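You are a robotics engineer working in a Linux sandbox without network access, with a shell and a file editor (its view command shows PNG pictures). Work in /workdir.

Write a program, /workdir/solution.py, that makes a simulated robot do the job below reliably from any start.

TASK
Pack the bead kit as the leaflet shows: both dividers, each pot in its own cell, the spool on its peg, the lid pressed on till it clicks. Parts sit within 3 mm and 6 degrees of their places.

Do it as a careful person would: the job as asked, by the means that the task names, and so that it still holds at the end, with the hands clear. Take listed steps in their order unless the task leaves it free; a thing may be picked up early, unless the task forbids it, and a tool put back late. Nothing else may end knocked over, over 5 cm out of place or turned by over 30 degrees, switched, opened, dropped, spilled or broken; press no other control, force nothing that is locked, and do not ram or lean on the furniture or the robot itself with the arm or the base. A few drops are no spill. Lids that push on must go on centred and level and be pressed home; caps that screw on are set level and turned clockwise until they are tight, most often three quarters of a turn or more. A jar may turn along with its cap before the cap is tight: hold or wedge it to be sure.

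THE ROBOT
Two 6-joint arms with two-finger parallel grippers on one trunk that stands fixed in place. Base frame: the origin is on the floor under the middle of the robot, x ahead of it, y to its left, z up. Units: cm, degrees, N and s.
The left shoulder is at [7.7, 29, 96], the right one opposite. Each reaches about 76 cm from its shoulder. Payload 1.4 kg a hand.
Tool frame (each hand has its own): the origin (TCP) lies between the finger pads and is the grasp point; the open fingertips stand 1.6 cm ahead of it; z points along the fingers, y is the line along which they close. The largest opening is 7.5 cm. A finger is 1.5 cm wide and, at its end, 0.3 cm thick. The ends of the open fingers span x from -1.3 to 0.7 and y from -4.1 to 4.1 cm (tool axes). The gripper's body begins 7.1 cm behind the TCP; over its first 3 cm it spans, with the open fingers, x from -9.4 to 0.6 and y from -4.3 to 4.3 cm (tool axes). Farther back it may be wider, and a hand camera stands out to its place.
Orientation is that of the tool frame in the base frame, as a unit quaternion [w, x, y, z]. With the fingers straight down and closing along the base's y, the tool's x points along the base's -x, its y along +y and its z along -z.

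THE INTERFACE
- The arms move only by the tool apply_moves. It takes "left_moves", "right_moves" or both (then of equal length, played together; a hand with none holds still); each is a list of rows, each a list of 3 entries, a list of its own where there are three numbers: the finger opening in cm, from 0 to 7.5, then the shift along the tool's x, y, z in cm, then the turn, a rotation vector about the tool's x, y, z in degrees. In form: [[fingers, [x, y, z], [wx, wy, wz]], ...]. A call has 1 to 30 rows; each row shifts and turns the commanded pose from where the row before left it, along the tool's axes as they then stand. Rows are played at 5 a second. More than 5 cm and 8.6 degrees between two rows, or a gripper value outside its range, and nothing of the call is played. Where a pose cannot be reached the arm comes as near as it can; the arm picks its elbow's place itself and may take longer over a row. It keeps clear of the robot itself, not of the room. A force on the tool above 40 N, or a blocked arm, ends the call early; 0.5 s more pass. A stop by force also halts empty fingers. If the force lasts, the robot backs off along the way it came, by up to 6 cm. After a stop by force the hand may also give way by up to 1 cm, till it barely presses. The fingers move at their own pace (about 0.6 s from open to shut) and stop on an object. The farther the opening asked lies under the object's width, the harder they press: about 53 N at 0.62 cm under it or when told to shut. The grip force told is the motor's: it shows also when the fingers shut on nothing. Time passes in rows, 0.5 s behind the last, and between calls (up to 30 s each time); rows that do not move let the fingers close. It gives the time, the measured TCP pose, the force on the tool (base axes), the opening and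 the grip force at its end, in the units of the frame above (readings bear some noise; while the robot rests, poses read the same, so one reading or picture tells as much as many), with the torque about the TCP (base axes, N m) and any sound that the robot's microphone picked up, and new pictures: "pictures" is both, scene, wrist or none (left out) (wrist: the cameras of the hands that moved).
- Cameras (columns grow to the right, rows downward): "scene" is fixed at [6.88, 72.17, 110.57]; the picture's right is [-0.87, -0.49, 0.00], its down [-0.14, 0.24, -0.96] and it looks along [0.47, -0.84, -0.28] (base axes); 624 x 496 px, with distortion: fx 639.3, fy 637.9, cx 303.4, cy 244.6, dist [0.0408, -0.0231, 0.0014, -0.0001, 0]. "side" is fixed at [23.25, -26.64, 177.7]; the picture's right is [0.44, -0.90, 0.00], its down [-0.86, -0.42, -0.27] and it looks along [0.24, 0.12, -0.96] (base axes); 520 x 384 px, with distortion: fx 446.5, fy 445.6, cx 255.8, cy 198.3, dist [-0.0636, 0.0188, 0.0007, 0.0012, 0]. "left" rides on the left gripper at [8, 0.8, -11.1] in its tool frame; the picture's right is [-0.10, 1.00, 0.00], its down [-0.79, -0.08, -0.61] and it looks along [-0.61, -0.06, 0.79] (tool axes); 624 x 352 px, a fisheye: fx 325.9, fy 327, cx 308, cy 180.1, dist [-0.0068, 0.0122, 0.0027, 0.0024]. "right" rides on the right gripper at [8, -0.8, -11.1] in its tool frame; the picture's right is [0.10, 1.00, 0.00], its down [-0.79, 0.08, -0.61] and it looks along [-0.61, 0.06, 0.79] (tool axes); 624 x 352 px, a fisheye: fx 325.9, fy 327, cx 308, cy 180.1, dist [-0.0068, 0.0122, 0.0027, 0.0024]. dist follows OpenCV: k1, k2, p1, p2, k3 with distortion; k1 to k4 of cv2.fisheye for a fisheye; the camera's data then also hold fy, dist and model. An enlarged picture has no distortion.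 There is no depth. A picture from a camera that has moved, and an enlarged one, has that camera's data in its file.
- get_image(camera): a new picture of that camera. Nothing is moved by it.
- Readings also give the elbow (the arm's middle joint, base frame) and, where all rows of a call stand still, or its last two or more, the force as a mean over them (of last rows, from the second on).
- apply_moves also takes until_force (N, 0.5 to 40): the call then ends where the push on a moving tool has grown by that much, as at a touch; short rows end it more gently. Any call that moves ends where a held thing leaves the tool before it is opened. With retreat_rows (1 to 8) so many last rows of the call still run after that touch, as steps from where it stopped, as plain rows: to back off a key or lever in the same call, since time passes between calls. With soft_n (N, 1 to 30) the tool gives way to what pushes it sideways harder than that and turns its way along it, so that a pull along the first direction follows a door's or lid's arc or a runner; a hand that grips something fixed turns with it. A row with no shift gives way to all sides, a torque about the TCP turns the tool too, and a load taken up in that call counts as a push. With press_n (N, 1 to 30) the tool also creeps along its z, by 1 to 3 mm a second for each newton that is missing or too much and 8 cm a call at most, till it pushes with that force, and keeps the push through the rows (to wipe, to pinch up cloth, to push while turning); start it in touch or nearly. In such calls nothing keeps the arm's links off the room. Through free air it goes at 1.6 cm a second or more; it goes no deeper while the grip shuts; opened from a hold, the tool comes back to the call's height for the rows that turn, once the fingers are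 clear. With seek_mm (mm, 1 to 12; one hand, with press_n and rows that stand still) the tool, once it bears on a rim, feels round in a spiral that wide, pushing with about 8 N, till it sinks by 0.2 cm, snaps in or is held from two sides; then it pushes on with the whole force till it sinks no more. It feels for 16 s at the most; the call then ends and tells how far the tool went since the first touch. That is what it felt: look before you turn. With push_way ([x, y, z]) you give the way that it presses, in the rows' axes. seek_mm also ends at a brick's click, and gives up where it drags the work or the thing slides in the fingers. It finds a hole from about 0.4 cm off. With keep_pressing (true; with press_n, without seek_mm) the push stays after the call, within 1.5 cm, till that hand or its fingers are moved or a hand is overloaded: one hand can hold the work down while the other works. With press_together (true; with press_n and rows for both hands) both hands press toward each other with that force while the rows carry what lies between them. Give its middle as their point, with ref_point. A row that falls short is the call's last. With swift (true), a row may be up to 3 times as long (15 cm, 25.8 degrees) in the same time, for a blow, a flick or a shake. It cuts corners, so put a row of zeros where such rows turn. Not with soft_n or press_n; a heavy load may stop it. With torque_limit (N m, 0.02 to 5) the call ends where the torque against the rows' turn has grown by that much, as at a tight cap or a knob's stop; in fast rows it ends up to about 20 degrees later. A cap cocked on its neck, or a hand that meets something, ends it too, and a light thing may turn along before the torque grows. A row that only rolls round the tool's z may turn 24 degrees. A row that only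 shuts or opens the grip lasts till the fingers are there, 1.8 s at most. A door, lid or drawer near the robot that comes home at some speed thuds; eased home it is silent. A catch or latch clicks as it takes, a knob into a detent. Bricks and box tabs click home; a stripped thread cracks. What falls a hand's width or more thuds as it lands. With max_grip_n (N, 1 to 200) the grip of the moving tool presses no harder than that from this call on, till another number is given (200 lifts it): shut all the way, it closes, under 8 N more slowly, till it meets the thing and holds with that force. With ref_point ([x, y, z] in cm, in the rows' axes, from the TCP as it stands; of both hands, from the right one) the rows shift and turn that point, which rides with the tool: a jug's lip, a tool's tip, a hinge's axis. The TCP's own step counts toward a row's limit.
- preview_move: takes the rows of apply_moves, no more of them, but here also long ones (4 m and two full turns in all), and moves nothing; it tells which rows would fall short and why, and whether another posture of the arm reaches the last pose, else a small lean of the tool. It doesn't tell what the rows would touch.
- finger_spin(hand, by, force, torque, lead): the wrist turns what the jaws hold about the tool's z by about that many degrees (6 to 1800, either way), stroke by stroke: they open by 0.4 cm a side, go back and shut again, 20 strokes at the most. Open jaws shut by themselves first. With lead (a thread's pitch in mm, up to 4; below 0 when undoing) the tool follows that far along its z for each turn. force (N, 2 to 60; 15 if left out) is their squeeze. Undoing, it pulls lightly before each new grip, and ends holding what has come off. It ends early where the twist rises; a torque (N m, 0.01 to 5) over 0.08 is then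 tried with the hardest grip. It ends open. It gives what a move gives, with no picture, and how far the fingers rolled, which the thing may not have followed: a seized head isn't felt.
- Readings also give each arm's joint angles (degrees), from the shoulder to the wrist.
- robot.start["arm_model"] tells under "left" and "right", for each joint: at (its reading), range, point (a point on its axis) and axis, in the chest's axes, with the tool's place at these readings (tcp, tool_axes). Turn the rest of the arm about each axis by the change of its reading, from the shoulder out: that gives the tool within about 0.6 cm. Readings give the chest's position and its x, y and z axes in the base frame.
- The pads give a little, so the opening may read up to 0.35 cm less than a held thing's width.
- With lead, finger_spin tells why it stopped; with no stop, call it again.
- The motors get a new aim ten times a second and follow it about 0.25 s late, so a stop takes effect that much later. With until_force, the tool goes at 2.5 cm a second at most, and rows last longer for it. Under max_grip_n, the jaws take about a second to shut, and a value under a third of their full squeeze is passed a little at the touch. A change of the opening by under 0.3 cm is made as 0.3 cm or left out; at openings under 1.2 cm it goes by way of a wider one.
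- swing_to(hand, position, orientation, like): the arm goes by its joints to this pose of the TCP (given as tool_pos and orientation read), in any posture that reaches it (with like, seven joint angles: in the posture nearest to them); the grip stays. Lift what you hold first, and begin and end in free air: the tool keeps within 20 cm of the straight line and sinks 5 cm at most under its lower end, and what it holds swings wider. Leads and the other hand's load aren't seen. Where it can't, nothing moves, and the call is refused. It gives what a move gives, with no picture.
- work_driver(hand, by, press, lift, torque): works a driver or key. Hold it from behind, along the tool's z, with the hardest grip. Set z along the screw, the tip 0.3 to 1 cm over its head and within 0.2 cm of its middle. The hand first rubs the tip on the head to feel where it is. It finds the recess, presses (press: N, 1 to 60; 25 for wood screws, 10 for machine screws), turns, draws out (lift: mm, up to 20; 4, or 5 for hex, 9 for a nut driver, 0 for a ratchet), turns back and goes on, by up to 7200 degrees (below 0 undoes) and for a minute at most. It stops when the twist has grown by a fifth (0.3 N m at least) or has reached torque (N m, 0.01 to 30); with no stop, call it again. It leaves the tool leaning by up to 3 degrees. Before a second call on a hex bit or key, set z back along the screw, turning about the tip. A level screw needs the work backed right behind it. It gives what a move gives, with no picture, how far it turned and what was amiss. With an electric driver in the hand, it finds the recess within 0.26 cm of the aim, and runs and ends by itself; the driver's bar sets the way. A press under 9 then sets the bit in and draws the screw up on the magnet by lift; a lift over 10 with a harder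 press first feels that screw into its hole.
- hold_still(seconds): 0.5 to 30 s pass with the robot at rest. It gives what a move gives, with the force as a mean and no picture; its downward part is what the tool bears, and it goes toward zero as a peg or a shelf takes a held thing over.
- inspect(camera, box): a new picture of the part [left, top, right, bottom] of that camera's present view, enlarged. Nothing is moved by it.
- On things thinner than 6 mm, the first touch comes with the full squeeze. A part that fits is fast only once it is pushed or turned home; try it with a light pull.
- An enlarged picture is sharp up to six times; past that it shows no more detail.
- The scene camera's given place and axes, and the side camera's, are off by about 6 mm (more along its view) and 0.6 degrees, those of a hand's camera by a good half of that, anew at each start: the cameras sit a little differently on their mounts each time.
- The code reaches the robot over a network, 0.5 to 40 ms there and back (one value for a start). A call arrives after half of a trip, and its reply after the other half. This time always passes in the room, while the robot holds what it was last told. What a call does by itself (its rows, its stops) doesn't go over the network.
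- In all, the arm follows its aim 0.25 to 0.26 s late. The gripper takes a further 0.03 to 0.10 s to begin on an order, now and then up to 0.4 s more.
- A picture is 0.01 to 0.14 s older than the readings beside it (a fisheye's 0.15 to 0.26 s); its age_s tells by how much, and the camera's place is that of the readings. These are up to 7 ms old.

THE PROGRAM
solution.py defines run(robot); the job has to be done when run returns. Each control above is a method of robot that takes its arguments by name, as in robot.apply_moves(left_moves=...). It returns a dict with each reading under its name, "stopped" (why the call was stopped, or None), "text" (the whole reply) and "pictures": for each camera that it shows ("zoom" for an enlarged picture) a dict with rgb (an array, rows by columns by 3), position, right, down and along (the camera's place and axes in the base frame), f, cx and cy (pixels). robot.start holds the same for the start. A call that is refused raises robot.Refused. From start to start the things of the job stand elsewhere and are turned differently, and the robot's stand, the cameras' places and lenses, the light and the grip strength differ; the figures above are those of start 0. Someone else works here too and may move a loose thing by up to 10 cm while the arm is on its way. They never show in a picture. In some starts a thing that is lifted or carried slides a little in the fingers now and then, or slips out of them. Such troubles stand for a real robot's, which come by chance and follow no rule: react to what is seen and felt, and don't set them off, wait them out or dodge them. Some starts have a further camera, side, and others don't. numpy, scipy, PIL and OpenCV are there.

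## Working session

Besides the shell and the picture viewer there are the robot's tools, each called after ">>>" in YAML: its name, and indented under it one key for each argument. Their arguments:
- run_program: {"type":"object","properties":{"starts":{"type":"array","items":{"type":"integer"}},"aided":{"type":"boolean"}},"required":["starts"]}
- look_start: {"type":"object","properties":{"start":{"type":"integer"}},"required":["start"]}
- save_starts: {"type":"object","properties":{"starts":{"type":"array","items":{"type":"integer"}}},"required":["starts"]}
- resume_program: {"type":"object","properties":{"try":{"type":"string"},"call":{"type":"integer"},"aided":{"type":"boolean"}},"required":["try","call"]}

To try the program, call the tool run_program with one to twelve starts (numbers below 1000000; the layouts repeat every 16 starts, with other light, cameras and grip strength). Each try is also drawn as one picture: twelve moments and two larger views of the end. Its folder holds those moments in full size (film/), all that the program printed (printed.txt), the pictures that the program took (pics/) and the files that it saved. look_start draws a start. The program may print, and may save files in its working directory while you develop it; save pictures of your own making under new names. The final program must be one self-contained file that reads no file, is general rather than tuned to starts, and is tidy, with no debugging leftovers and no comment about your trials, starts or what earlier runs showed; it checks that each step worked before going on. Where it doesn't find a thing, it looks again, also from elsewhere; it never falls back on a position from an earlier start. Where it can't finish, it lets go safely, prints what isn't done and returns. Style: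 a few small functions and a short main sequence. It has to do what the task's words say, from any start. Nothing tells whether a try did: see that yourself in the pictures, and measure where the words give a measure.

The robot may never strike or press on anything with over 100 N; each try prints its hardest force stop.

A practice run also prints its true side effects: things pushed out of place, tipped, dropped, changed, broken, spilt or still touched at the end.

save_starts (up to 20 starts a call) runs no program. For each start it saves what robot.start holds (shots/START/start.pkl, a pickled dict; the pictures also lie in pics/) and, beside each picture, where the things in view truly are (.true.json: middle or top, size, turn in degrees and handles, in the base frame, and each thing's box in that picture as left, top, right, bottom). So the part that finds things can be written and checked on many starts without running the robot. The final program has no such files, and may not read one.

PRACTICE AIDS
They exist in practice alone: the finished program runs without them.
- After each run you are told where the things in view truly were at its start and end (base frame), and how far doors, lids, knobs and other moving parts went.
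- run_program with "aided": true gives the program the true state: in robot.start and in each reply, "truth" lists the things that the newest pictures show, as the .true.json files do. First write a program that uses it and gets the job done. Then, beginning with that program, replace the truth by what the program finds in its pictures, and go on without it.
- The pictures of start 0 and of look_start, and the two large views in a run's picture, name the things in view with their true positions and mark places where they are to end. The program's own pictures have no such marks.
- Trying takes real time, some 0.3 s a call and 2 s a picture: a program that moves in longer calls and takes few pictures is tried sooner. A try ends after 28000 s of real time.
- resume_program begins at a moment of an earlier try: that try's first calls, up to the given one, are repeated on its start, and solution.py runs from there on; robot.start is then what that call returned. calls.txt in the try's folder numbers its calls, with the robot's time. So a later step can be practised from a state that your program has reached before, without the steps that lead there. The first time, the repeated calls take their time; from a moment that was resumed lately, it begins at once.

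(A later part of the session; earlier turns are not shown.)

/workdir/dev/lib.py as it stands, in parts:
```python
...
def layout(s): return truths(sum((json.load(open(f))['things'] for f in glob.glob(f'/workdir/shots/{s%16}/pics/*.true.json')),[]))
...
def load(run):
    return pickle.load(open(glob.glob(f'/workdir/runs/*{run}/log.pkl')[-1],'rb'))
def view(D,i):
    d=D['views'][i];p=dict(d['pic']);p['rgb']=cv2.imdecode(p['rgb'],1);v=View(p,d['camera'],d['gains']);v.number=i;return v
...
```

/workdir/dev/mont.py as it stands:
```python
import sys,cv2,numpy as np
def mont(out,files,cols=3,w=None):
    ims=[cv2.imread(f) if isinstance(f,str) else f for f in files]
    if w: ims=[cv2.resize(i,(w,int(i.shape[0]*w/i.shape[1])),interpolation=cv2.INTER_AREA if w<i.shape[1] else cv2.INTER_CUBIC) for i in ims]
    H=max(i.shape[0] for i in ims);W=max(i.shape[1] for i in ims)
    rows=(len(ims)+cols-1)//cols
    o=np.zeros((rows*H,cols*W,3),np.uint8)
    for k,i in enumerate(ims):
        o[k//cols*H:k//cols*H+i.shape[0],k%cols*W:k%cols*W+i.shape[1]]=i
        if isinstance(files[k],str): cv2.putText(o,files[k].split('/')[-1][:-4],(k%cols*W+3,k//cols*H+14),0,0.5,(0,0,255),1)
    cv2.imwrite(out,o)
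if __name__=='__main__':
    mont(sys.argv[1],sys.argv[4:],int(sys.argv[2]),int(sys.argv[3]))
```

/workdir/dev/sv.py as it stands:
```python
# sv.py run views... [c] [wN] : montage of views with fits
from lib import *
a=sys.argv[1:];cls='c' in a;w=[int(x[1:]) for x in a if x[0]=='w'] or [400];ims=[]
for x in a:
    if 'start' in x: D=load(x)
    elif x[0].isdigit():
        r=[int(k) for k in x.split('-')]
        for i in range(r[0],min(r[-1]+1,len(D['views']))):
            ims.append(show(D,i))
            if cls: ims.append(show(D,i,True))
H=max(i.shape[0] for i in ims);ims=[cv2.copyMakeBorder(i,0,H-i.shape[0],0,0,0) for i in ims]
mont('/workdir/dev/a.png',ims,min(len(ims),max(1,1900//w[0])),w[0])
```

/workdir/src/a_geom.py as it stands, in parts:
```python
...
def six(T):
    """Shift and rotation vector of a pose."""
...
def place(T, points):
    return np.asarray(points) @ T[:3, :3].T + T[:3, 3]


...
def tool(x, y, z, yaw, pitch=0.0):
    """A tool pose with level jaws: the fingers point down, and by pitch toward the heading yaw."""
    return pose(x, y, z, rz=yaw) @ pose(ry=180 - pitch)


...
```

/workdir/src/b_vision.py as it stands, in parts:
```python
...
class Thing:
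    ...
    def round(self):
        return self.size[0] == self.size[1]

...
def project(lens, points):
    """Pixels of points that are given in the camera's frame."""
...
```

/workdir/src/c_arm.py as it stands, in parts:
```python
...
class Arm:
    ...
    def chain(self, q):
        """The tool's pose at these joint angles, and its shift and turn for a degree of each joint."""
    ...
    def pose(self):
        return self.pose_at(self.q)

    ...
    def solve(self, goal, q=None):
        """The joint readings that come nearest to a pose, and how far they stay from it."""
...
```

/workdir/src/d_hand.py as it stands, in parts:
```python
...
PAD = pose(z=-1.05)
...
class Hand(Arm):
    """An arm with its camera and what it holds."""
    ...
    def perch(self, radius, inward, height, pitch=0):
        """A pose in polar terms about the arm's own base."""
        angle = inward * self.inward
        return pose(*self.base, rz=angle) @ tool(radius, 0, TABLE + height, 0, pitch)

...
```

View /workdir/dev/a.png

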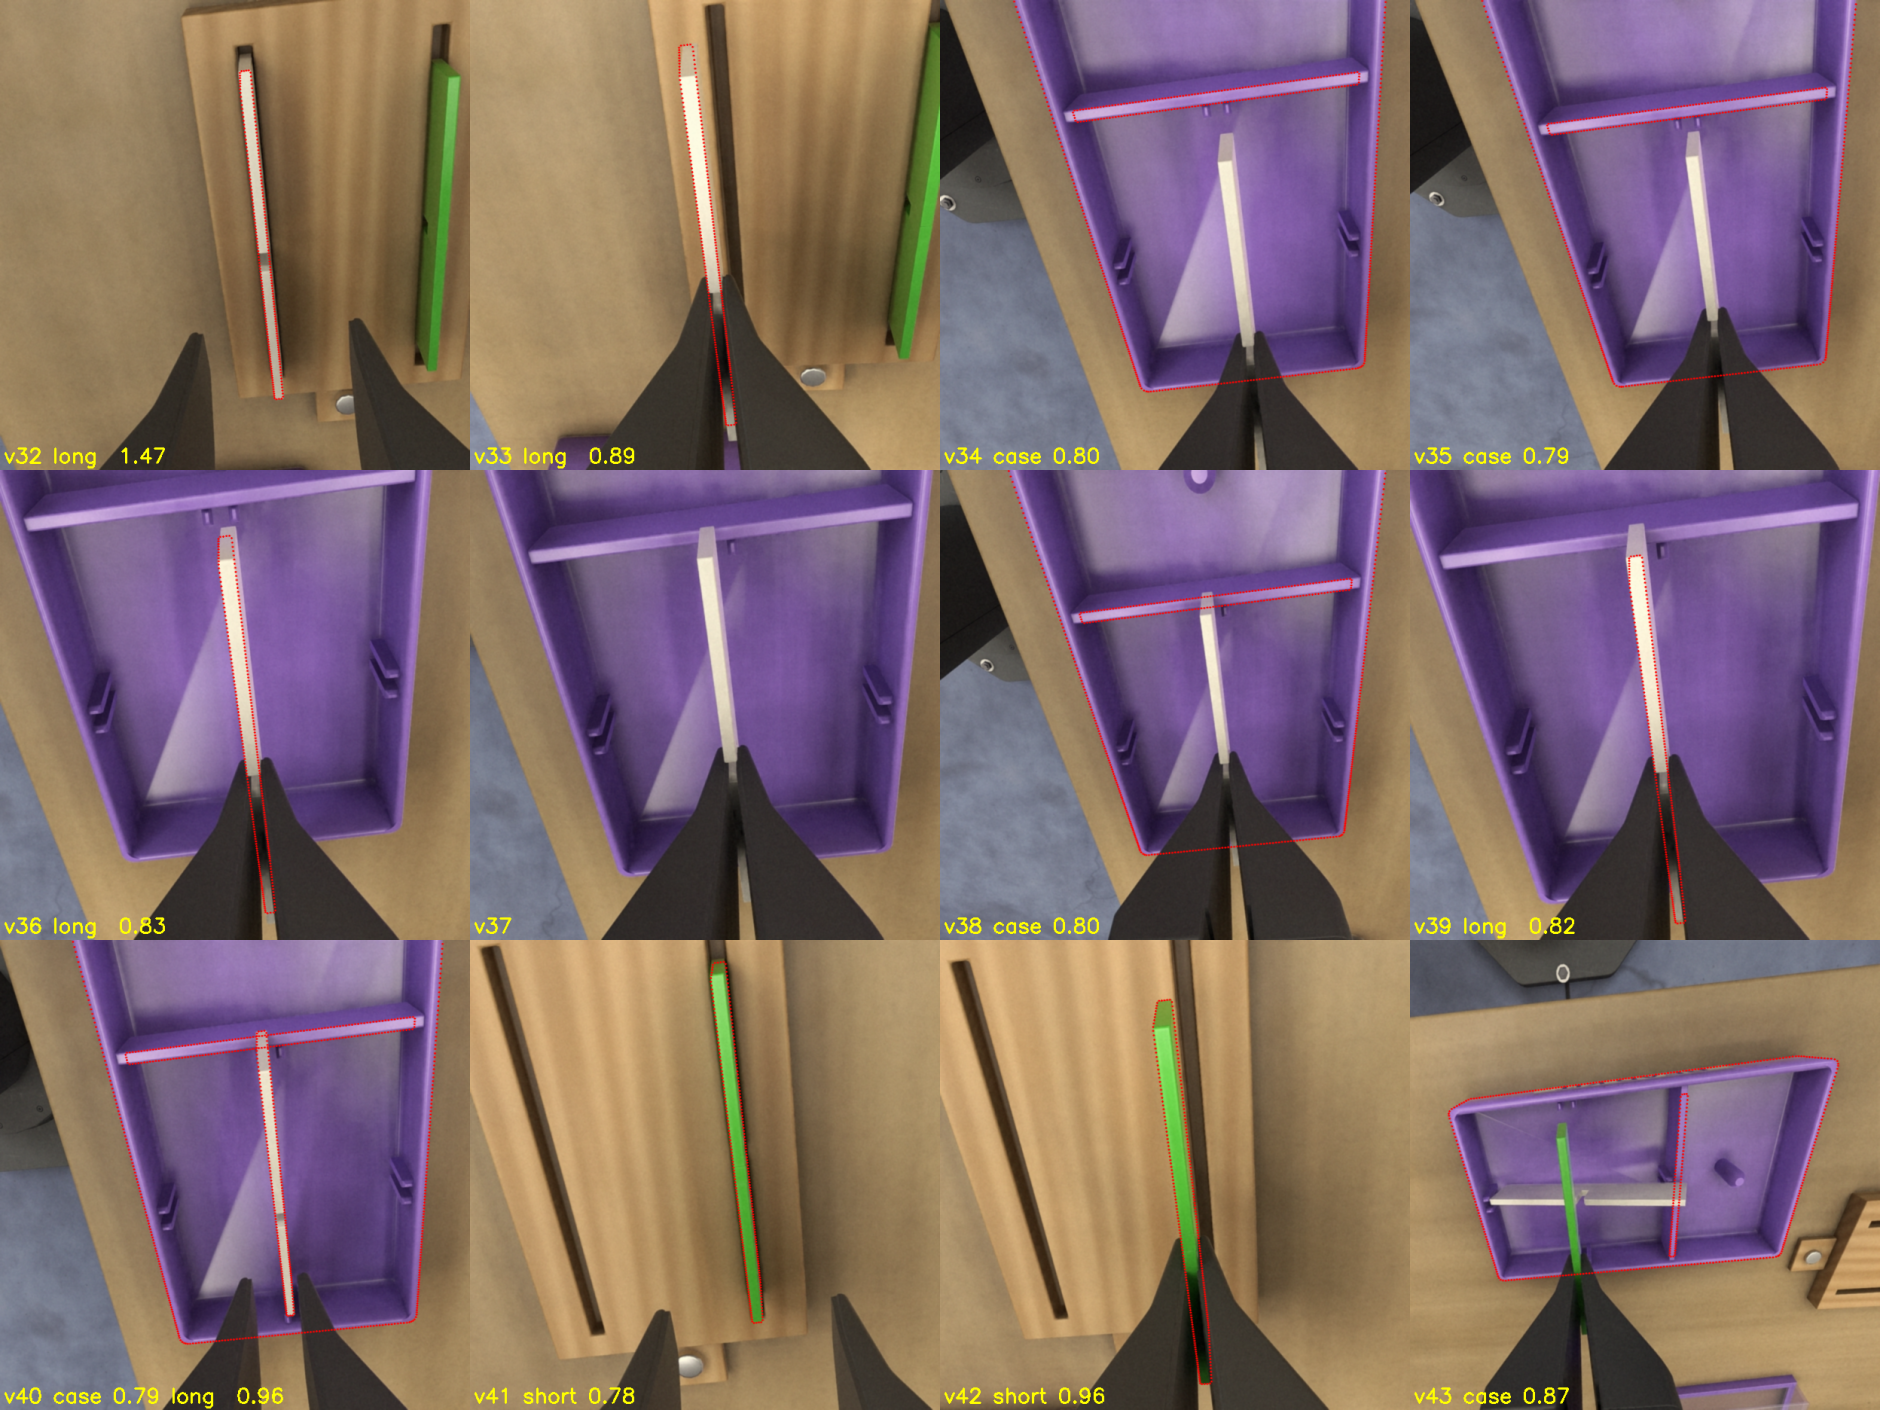

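```bash
cd /workdir/dev && python3 sv.py 011_start3 43 49 51 54 57 58 c w470 && cp a.png b.png && cat > v1.py <<'E'
from lib import *
class R: pass
r=R();r.start=pickle.load(open('/workdir/shots/3/start.pkl','rb'));h=Hand(r,'left')
for p in (0,10,20,30):
    print(p,[ (rad,h.solve(pose(*h.base,rz=-35)@pose(rad,0,74+4.0)@tool(0,0,0,0,p)@PAD)[0][1:4].round().astype(int).tolist()) for rad in (36,39,42,45,48,51)])
T,J=h.chain(h.solve(pose(*h.base,rz=0)@pose(44,0,78)@tool(0,0,0,0,20)@PAD)[0]);print(J)
for s in range(16):
    L=layout(s);print(s,{k[:6]:tuple(six(v)[[0,1,5]].round().astype(int).tolist()) for k,v in L.items() if k in('case','long divider','lid','spool')},[tuple(v[:2,3].round().astype(int).tolist()) for k,v in L.items() if 'pot' in k])
E
python3 v1.py
```

```text
0 [(36, [40, 96, 45]), (39, [46, 85, 49]), (42, [52, 73, 55]), (45, [60, 57, 62]), (48, [73, 33, 74]), (51, [84, 24, 85])]
10 [(36, [31, 109, 30]), (39, [37, 100, 33]), (42, [42, 90, 38]), (45, [49, 78, 43]), (48, [56, 65, 49]), (51, [65, 46, 58])]
20 [(36, [24, 122, 14]), (39, [29, 113, 17]), (42, [35, 105, 21]), (45, [40, 95, 25]), (48, [46, 84, 30]), (51, [53, 72, 35])]
30 [(36, [19, 133, -3]), (39, [24, 126, 0]), (42, [29, 118, 3]), (45, [34, 109, 7]), (48, [39, 100, 11]), (51, [45, 90, 16])]
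[[-0.00 -0.30 -0.66 -0.42  0.00  0.00]
 [-0.76 -0.00 -0.00 -0.00  0.29 -0.08]
 [-0.00 -0.73 -0.44 -0.07 -0.00  0.00]
 [ 0.00 -0.00 -0.00 -0.00  0.94 -0.34]
 [ 0.00  1.00  1.00  1.00  0.00 -0.00]
 [-1.00  0.00  0.00  0.00  0.34  0.94]]
0 {'case': (41, -6, -75), 'long d': (42, 18, -90), 'spool': (52, -21, -84), 'lid': (61, 28, 179)} [(60, -26), (68, -34), (52, 0), (48, -31)]
1 {'case': (37, -12, 76), 'long d': (37, 24, -90), 'spool': (43, 8, -77), 'lid': (54, 26, 72)} [(57, 1), (37, -34), (58, -31), (48, -11)]
2 {'case': (57, -11, -26), 'long d': (42, 24, -90), 'spool': (45, 2, 24), 'lid': (61, 12, 172)} [(37, 8), (39, -8), (42, -31), (39, -17)]
3 {'case': (47, 2, -122), 'long d': (42, 24, -90), 'spool': (36, -34, -3), 'lid': (63, 11, 96)} [(45, -18), (42, -25), (54, -24), (44, -39)]
4 {'case': (38, 6, 140), 'long d': (37, 34, -90), 'spool': (53, -5, 8), 'lid': (52, 32, 91)} [(49, -24), (56, 14), (52, 7), (57, -13)]
5 {'case': (50, 4, -15), 'long d': (47, 34, -90), 'spool': (62, -10, -160), 'lid': (70, 40, 73)} [(51, -20), (56, -29), (49, -10), (70, 14)]
6 {'case': (53, 6, 173), 'long d': (47, 28, -90), 'spool': (50, -5, -70), 'lid': (65, 36, -118)} [(72, 14), (40, -12), (40, 3), (55, -17)]
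7 {'case': (57, 3, -110), 'long d': (37, 24, -90), 'spool': (41, -40, 59), 'lid': (59, 23, 84)} [(33, 13), (35, -10), (41, -29), (45, -14)]
8 {'case': (41, 18, 123), 'long d': (42, 34, -90), 'spool': (60, -17, -50), 'lid': (61, 14, -111)} [(39, -24), (40, -15), (56, -3), (47, 2)]
9 {'case': (45, 15, -168), 'long d': (42, 34, -90), 'spool': (60, 12, 174), 'lid': (62, 29, 93)} [(57, -2), (47, 4), (65, -9), (42, -5)]
10 {'case': (63, 6, 73), 'long d': (42, 24, -90), 'spool': (51, 4, 21), 'lid': (62, 31, 5)} [(52, -17), (36, -19), (47, -24), (38, -2)]
11 {'case': (39, -4, -172), 'long d': (37, 28, -90), 'spool': (59, -24, 113), 'lid': (55, 19, 68)} [(36, 9), (47, -19), (60, -6), (30, -28)]
12 {'case': (52, -3, -23), 'long d': (42, 28, -90), 'spool': (45, 10, -39), 'lid': (63, 35, 90)} [(36, 3), (56, -27), (38, -21), (47, -19)]
13 {'case': (35, -3, -179), 'long d': (37, 28, -90), 'spool': (57, -21, -174), 'lid': (54, 30, 119)} [(32, -25), (42, -15), (61, 12), (34, -14)]
14 {'case': (49, 4, -90), 'long d': (47, 24, -90), 'spool': (67, 1, 95), 'lid': (66, 29, -58)} [(47, -19), (50, -33), (68, -31), (51, -12)]
15 {'case': (48, 4, 130), 'long d': (47, 28, -90), 'spool': (54, -20, -30), 'lid': (63, 38, 102)} [(64, 7), (47, -32), (42, -26), (71, -4)]
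```

View /workdir/dev/b.png

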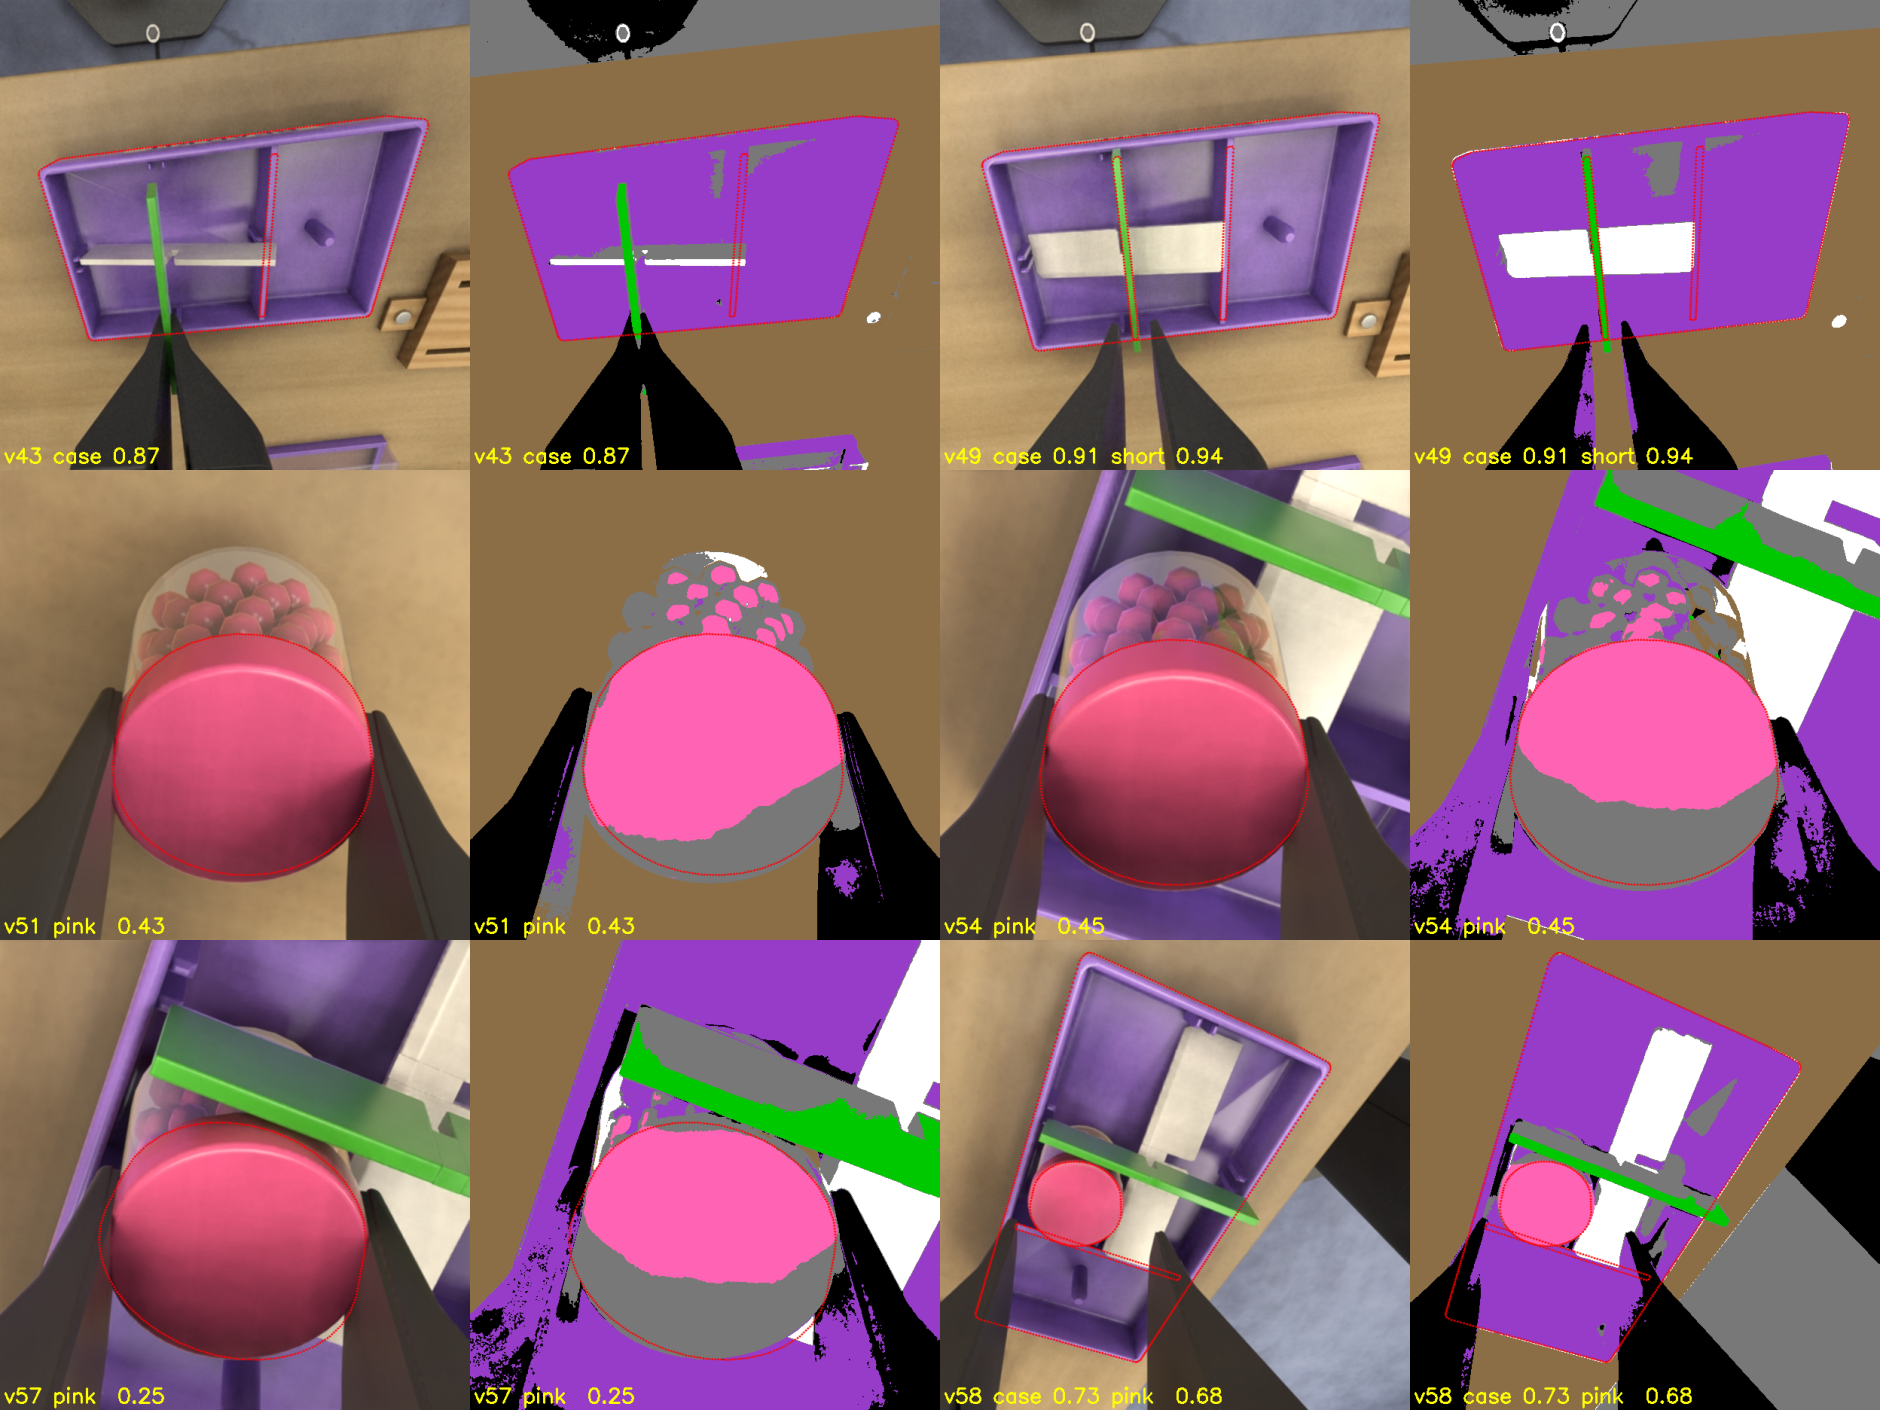

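```bash
cd /workdir/dev && cat > v2.py <<'E'
from lib import *
D=load('011_start3')
def hsv(i,pts):
    v=view(D,i);H=cv2.cvtColor(v.rgb,cv2.COLOR_RGB2HSV);k=v.rgb.shape[1]/470
    print(i,v.rgb.shape,[(n,int(H[int(y*k),int(x*k),0]),round(float(H[int(y*k),int(x*k),1]),2),int(H[int(y*k),int(x*k),2])) for n,x,y in pts])
hsv(43,[('wside',220,254),('wside',220,247),('wside',120,253),('wside',120,247),('glare',246,175),('glare',300,150),('gend',152,190),('top',220,262)])
hsv(33,[('end',216,55),('end',217,68),('top',222,120)])
hsv(36,[('end',228,62),('end',229,78),('glare',180,290),('glare',160,310)])
hsv(54,[('pink',250,400),('pink',280,390),('gside',300,50),('gside',400,100),('gside',220,10),('finger',60,350),('finger',420,330),('finger',440,400)])
hsv(51,[('pink',330,370),('pink',300,400),('finger',70,400),('finger',420,400),('finger',90,300)])
class R: pass
r=R();r.start=pickle.load(open('/workdir/shots/3/start.pkl','rb'))
for side in('left','right'):
  h=Hand(r,side);print(h.low,h.high)
  for rad,ang,ht,p in((24,-10,28,30),(26,0,26,30),(28,5,26,30),(26,0,26,20)):
    P=h.perch(rad,ang,ht)[:3,3];yaw=np.degrees(np.arctan2(3-P[1],41-P[0]));T=tool(*P,yaw,p);q,m=h.solve(T);c=(T@h.mount)[:3,3];d=np.array([41,3,77])-c
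    print(side,q,round(m,2),c,'dist',norm(d).round(),'elev',np.degrees(np.arcsin(-d[2]/norm(d))).round(),'az',round(yaw),project(h.lens,place(inv(T@h.mount),[41,3,77])))
E
python3 v2.py
```

```text
43 (624, 624, 3) [('wside', 342, 0.08, 146), ('wside', 316, 0.09, 133), ('wside', 287, 0.16, 133), ('wside', 284, 0.17, 130), ('glare', 294, 0.12, 136), ('glare', 290, 0.11, 152), ('gend', 94, 0.54, 135), ('top', 42, 0.15, 215)]
33 (624, 624, 3) [('end', 37, 0.24, 203), ('end', 36, 0.24, 204), ('top', 55, 0.1, 253)]
36 (624, 624, 3) [('end', 323, 0.11, 182), ('end', 1, 0.1, 184), ('glare', 282, 0.14, 175), ('glare', 298, 0.1, 174)]
54 (624, 624, 3) [('pink', 347, 0.6, 95), ('pink', 346, 0.63, 96), ('gside', 132, 0.32, 126), ('gside', 96, 0.41, 161), ('gside', 138, 0.28, 123), ('finger', 4, 0.17, 64), ('finger', 14, 0.19, 67), ('finger', 22, 0.23, 61)]
51 (624, 624, 3) [('pink', 344, 0.66, 87), ('pink', 3, 0.43, 132), ('finger', 34, 0.2, 59), ('finger', 30, 0.22, 60), ('finger', 23, 0.23, 67)]
[-145.00  -85.00   24.00  -85.00    5.00 -115.00] [ 170.00  115.00  172.00   85.00  175.00  115.00]
left [-20.84  -7.05 102.15  85.00  60.01 -90.87] 0.18 [  26.12   46.17  107.60] dist 55.0 elev 34.0 az -70 [ 317.17  113.66]
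left [ -9.88  -6.20 106.04  75.23  60.37 -80.09] 0.0 [  28.82   42.09  105.60] dist 50.0 elev 35.0 az -72 [ 316.13  107.42]
left [ -4.07  -2.94 103.11  72.92  60.74 -76.08] 0.0 [  31.20   39.77  105.60] dist 48.0 elev 37.0 az -74 [ 314.86   96.10]
left [ -3.33  -4.94 103.71  75.79  70.73 -73.92] 0.0 [  29.19   40.99  107.69] dist 50.0 elev 38.0 az -72 [ 319.66  148.88]
[-145.00  -85.00   24.00  -85.00    5.00 -115.00] [ 170.00  115.00  172.00   85.00  175.00  115.00]
right [-20.77  -6.06 101.26  85.00  60.08 -94.32] 1.08 [ 26.77 -46.27 107.67] dist 60.0 elev 31.0 az 73 [ 296.89  130.71]
right [ -9.91  -5.15 105.05  77.02  60.15 -83.81] 0.0 [ 29.51 -42.18 105.67] dist 55.0 elev 32.0 az 75 [ 297.64  126.72]
right [ -4.12  -1.94 102.09  74.70  60.41 -79.64] 0.0 [ 31.86 -39.83 105.67] dist 52.0 elev 33.0 az 77 [ 298.64  117.51]
right [ -3.33  -4.44 103.24  76.91  70.46 -77.31] 0.0 [ 29.81 -41.05 107.73] dist 55.0 elev 34.0 az 75 [ 294.16  169.50]
```

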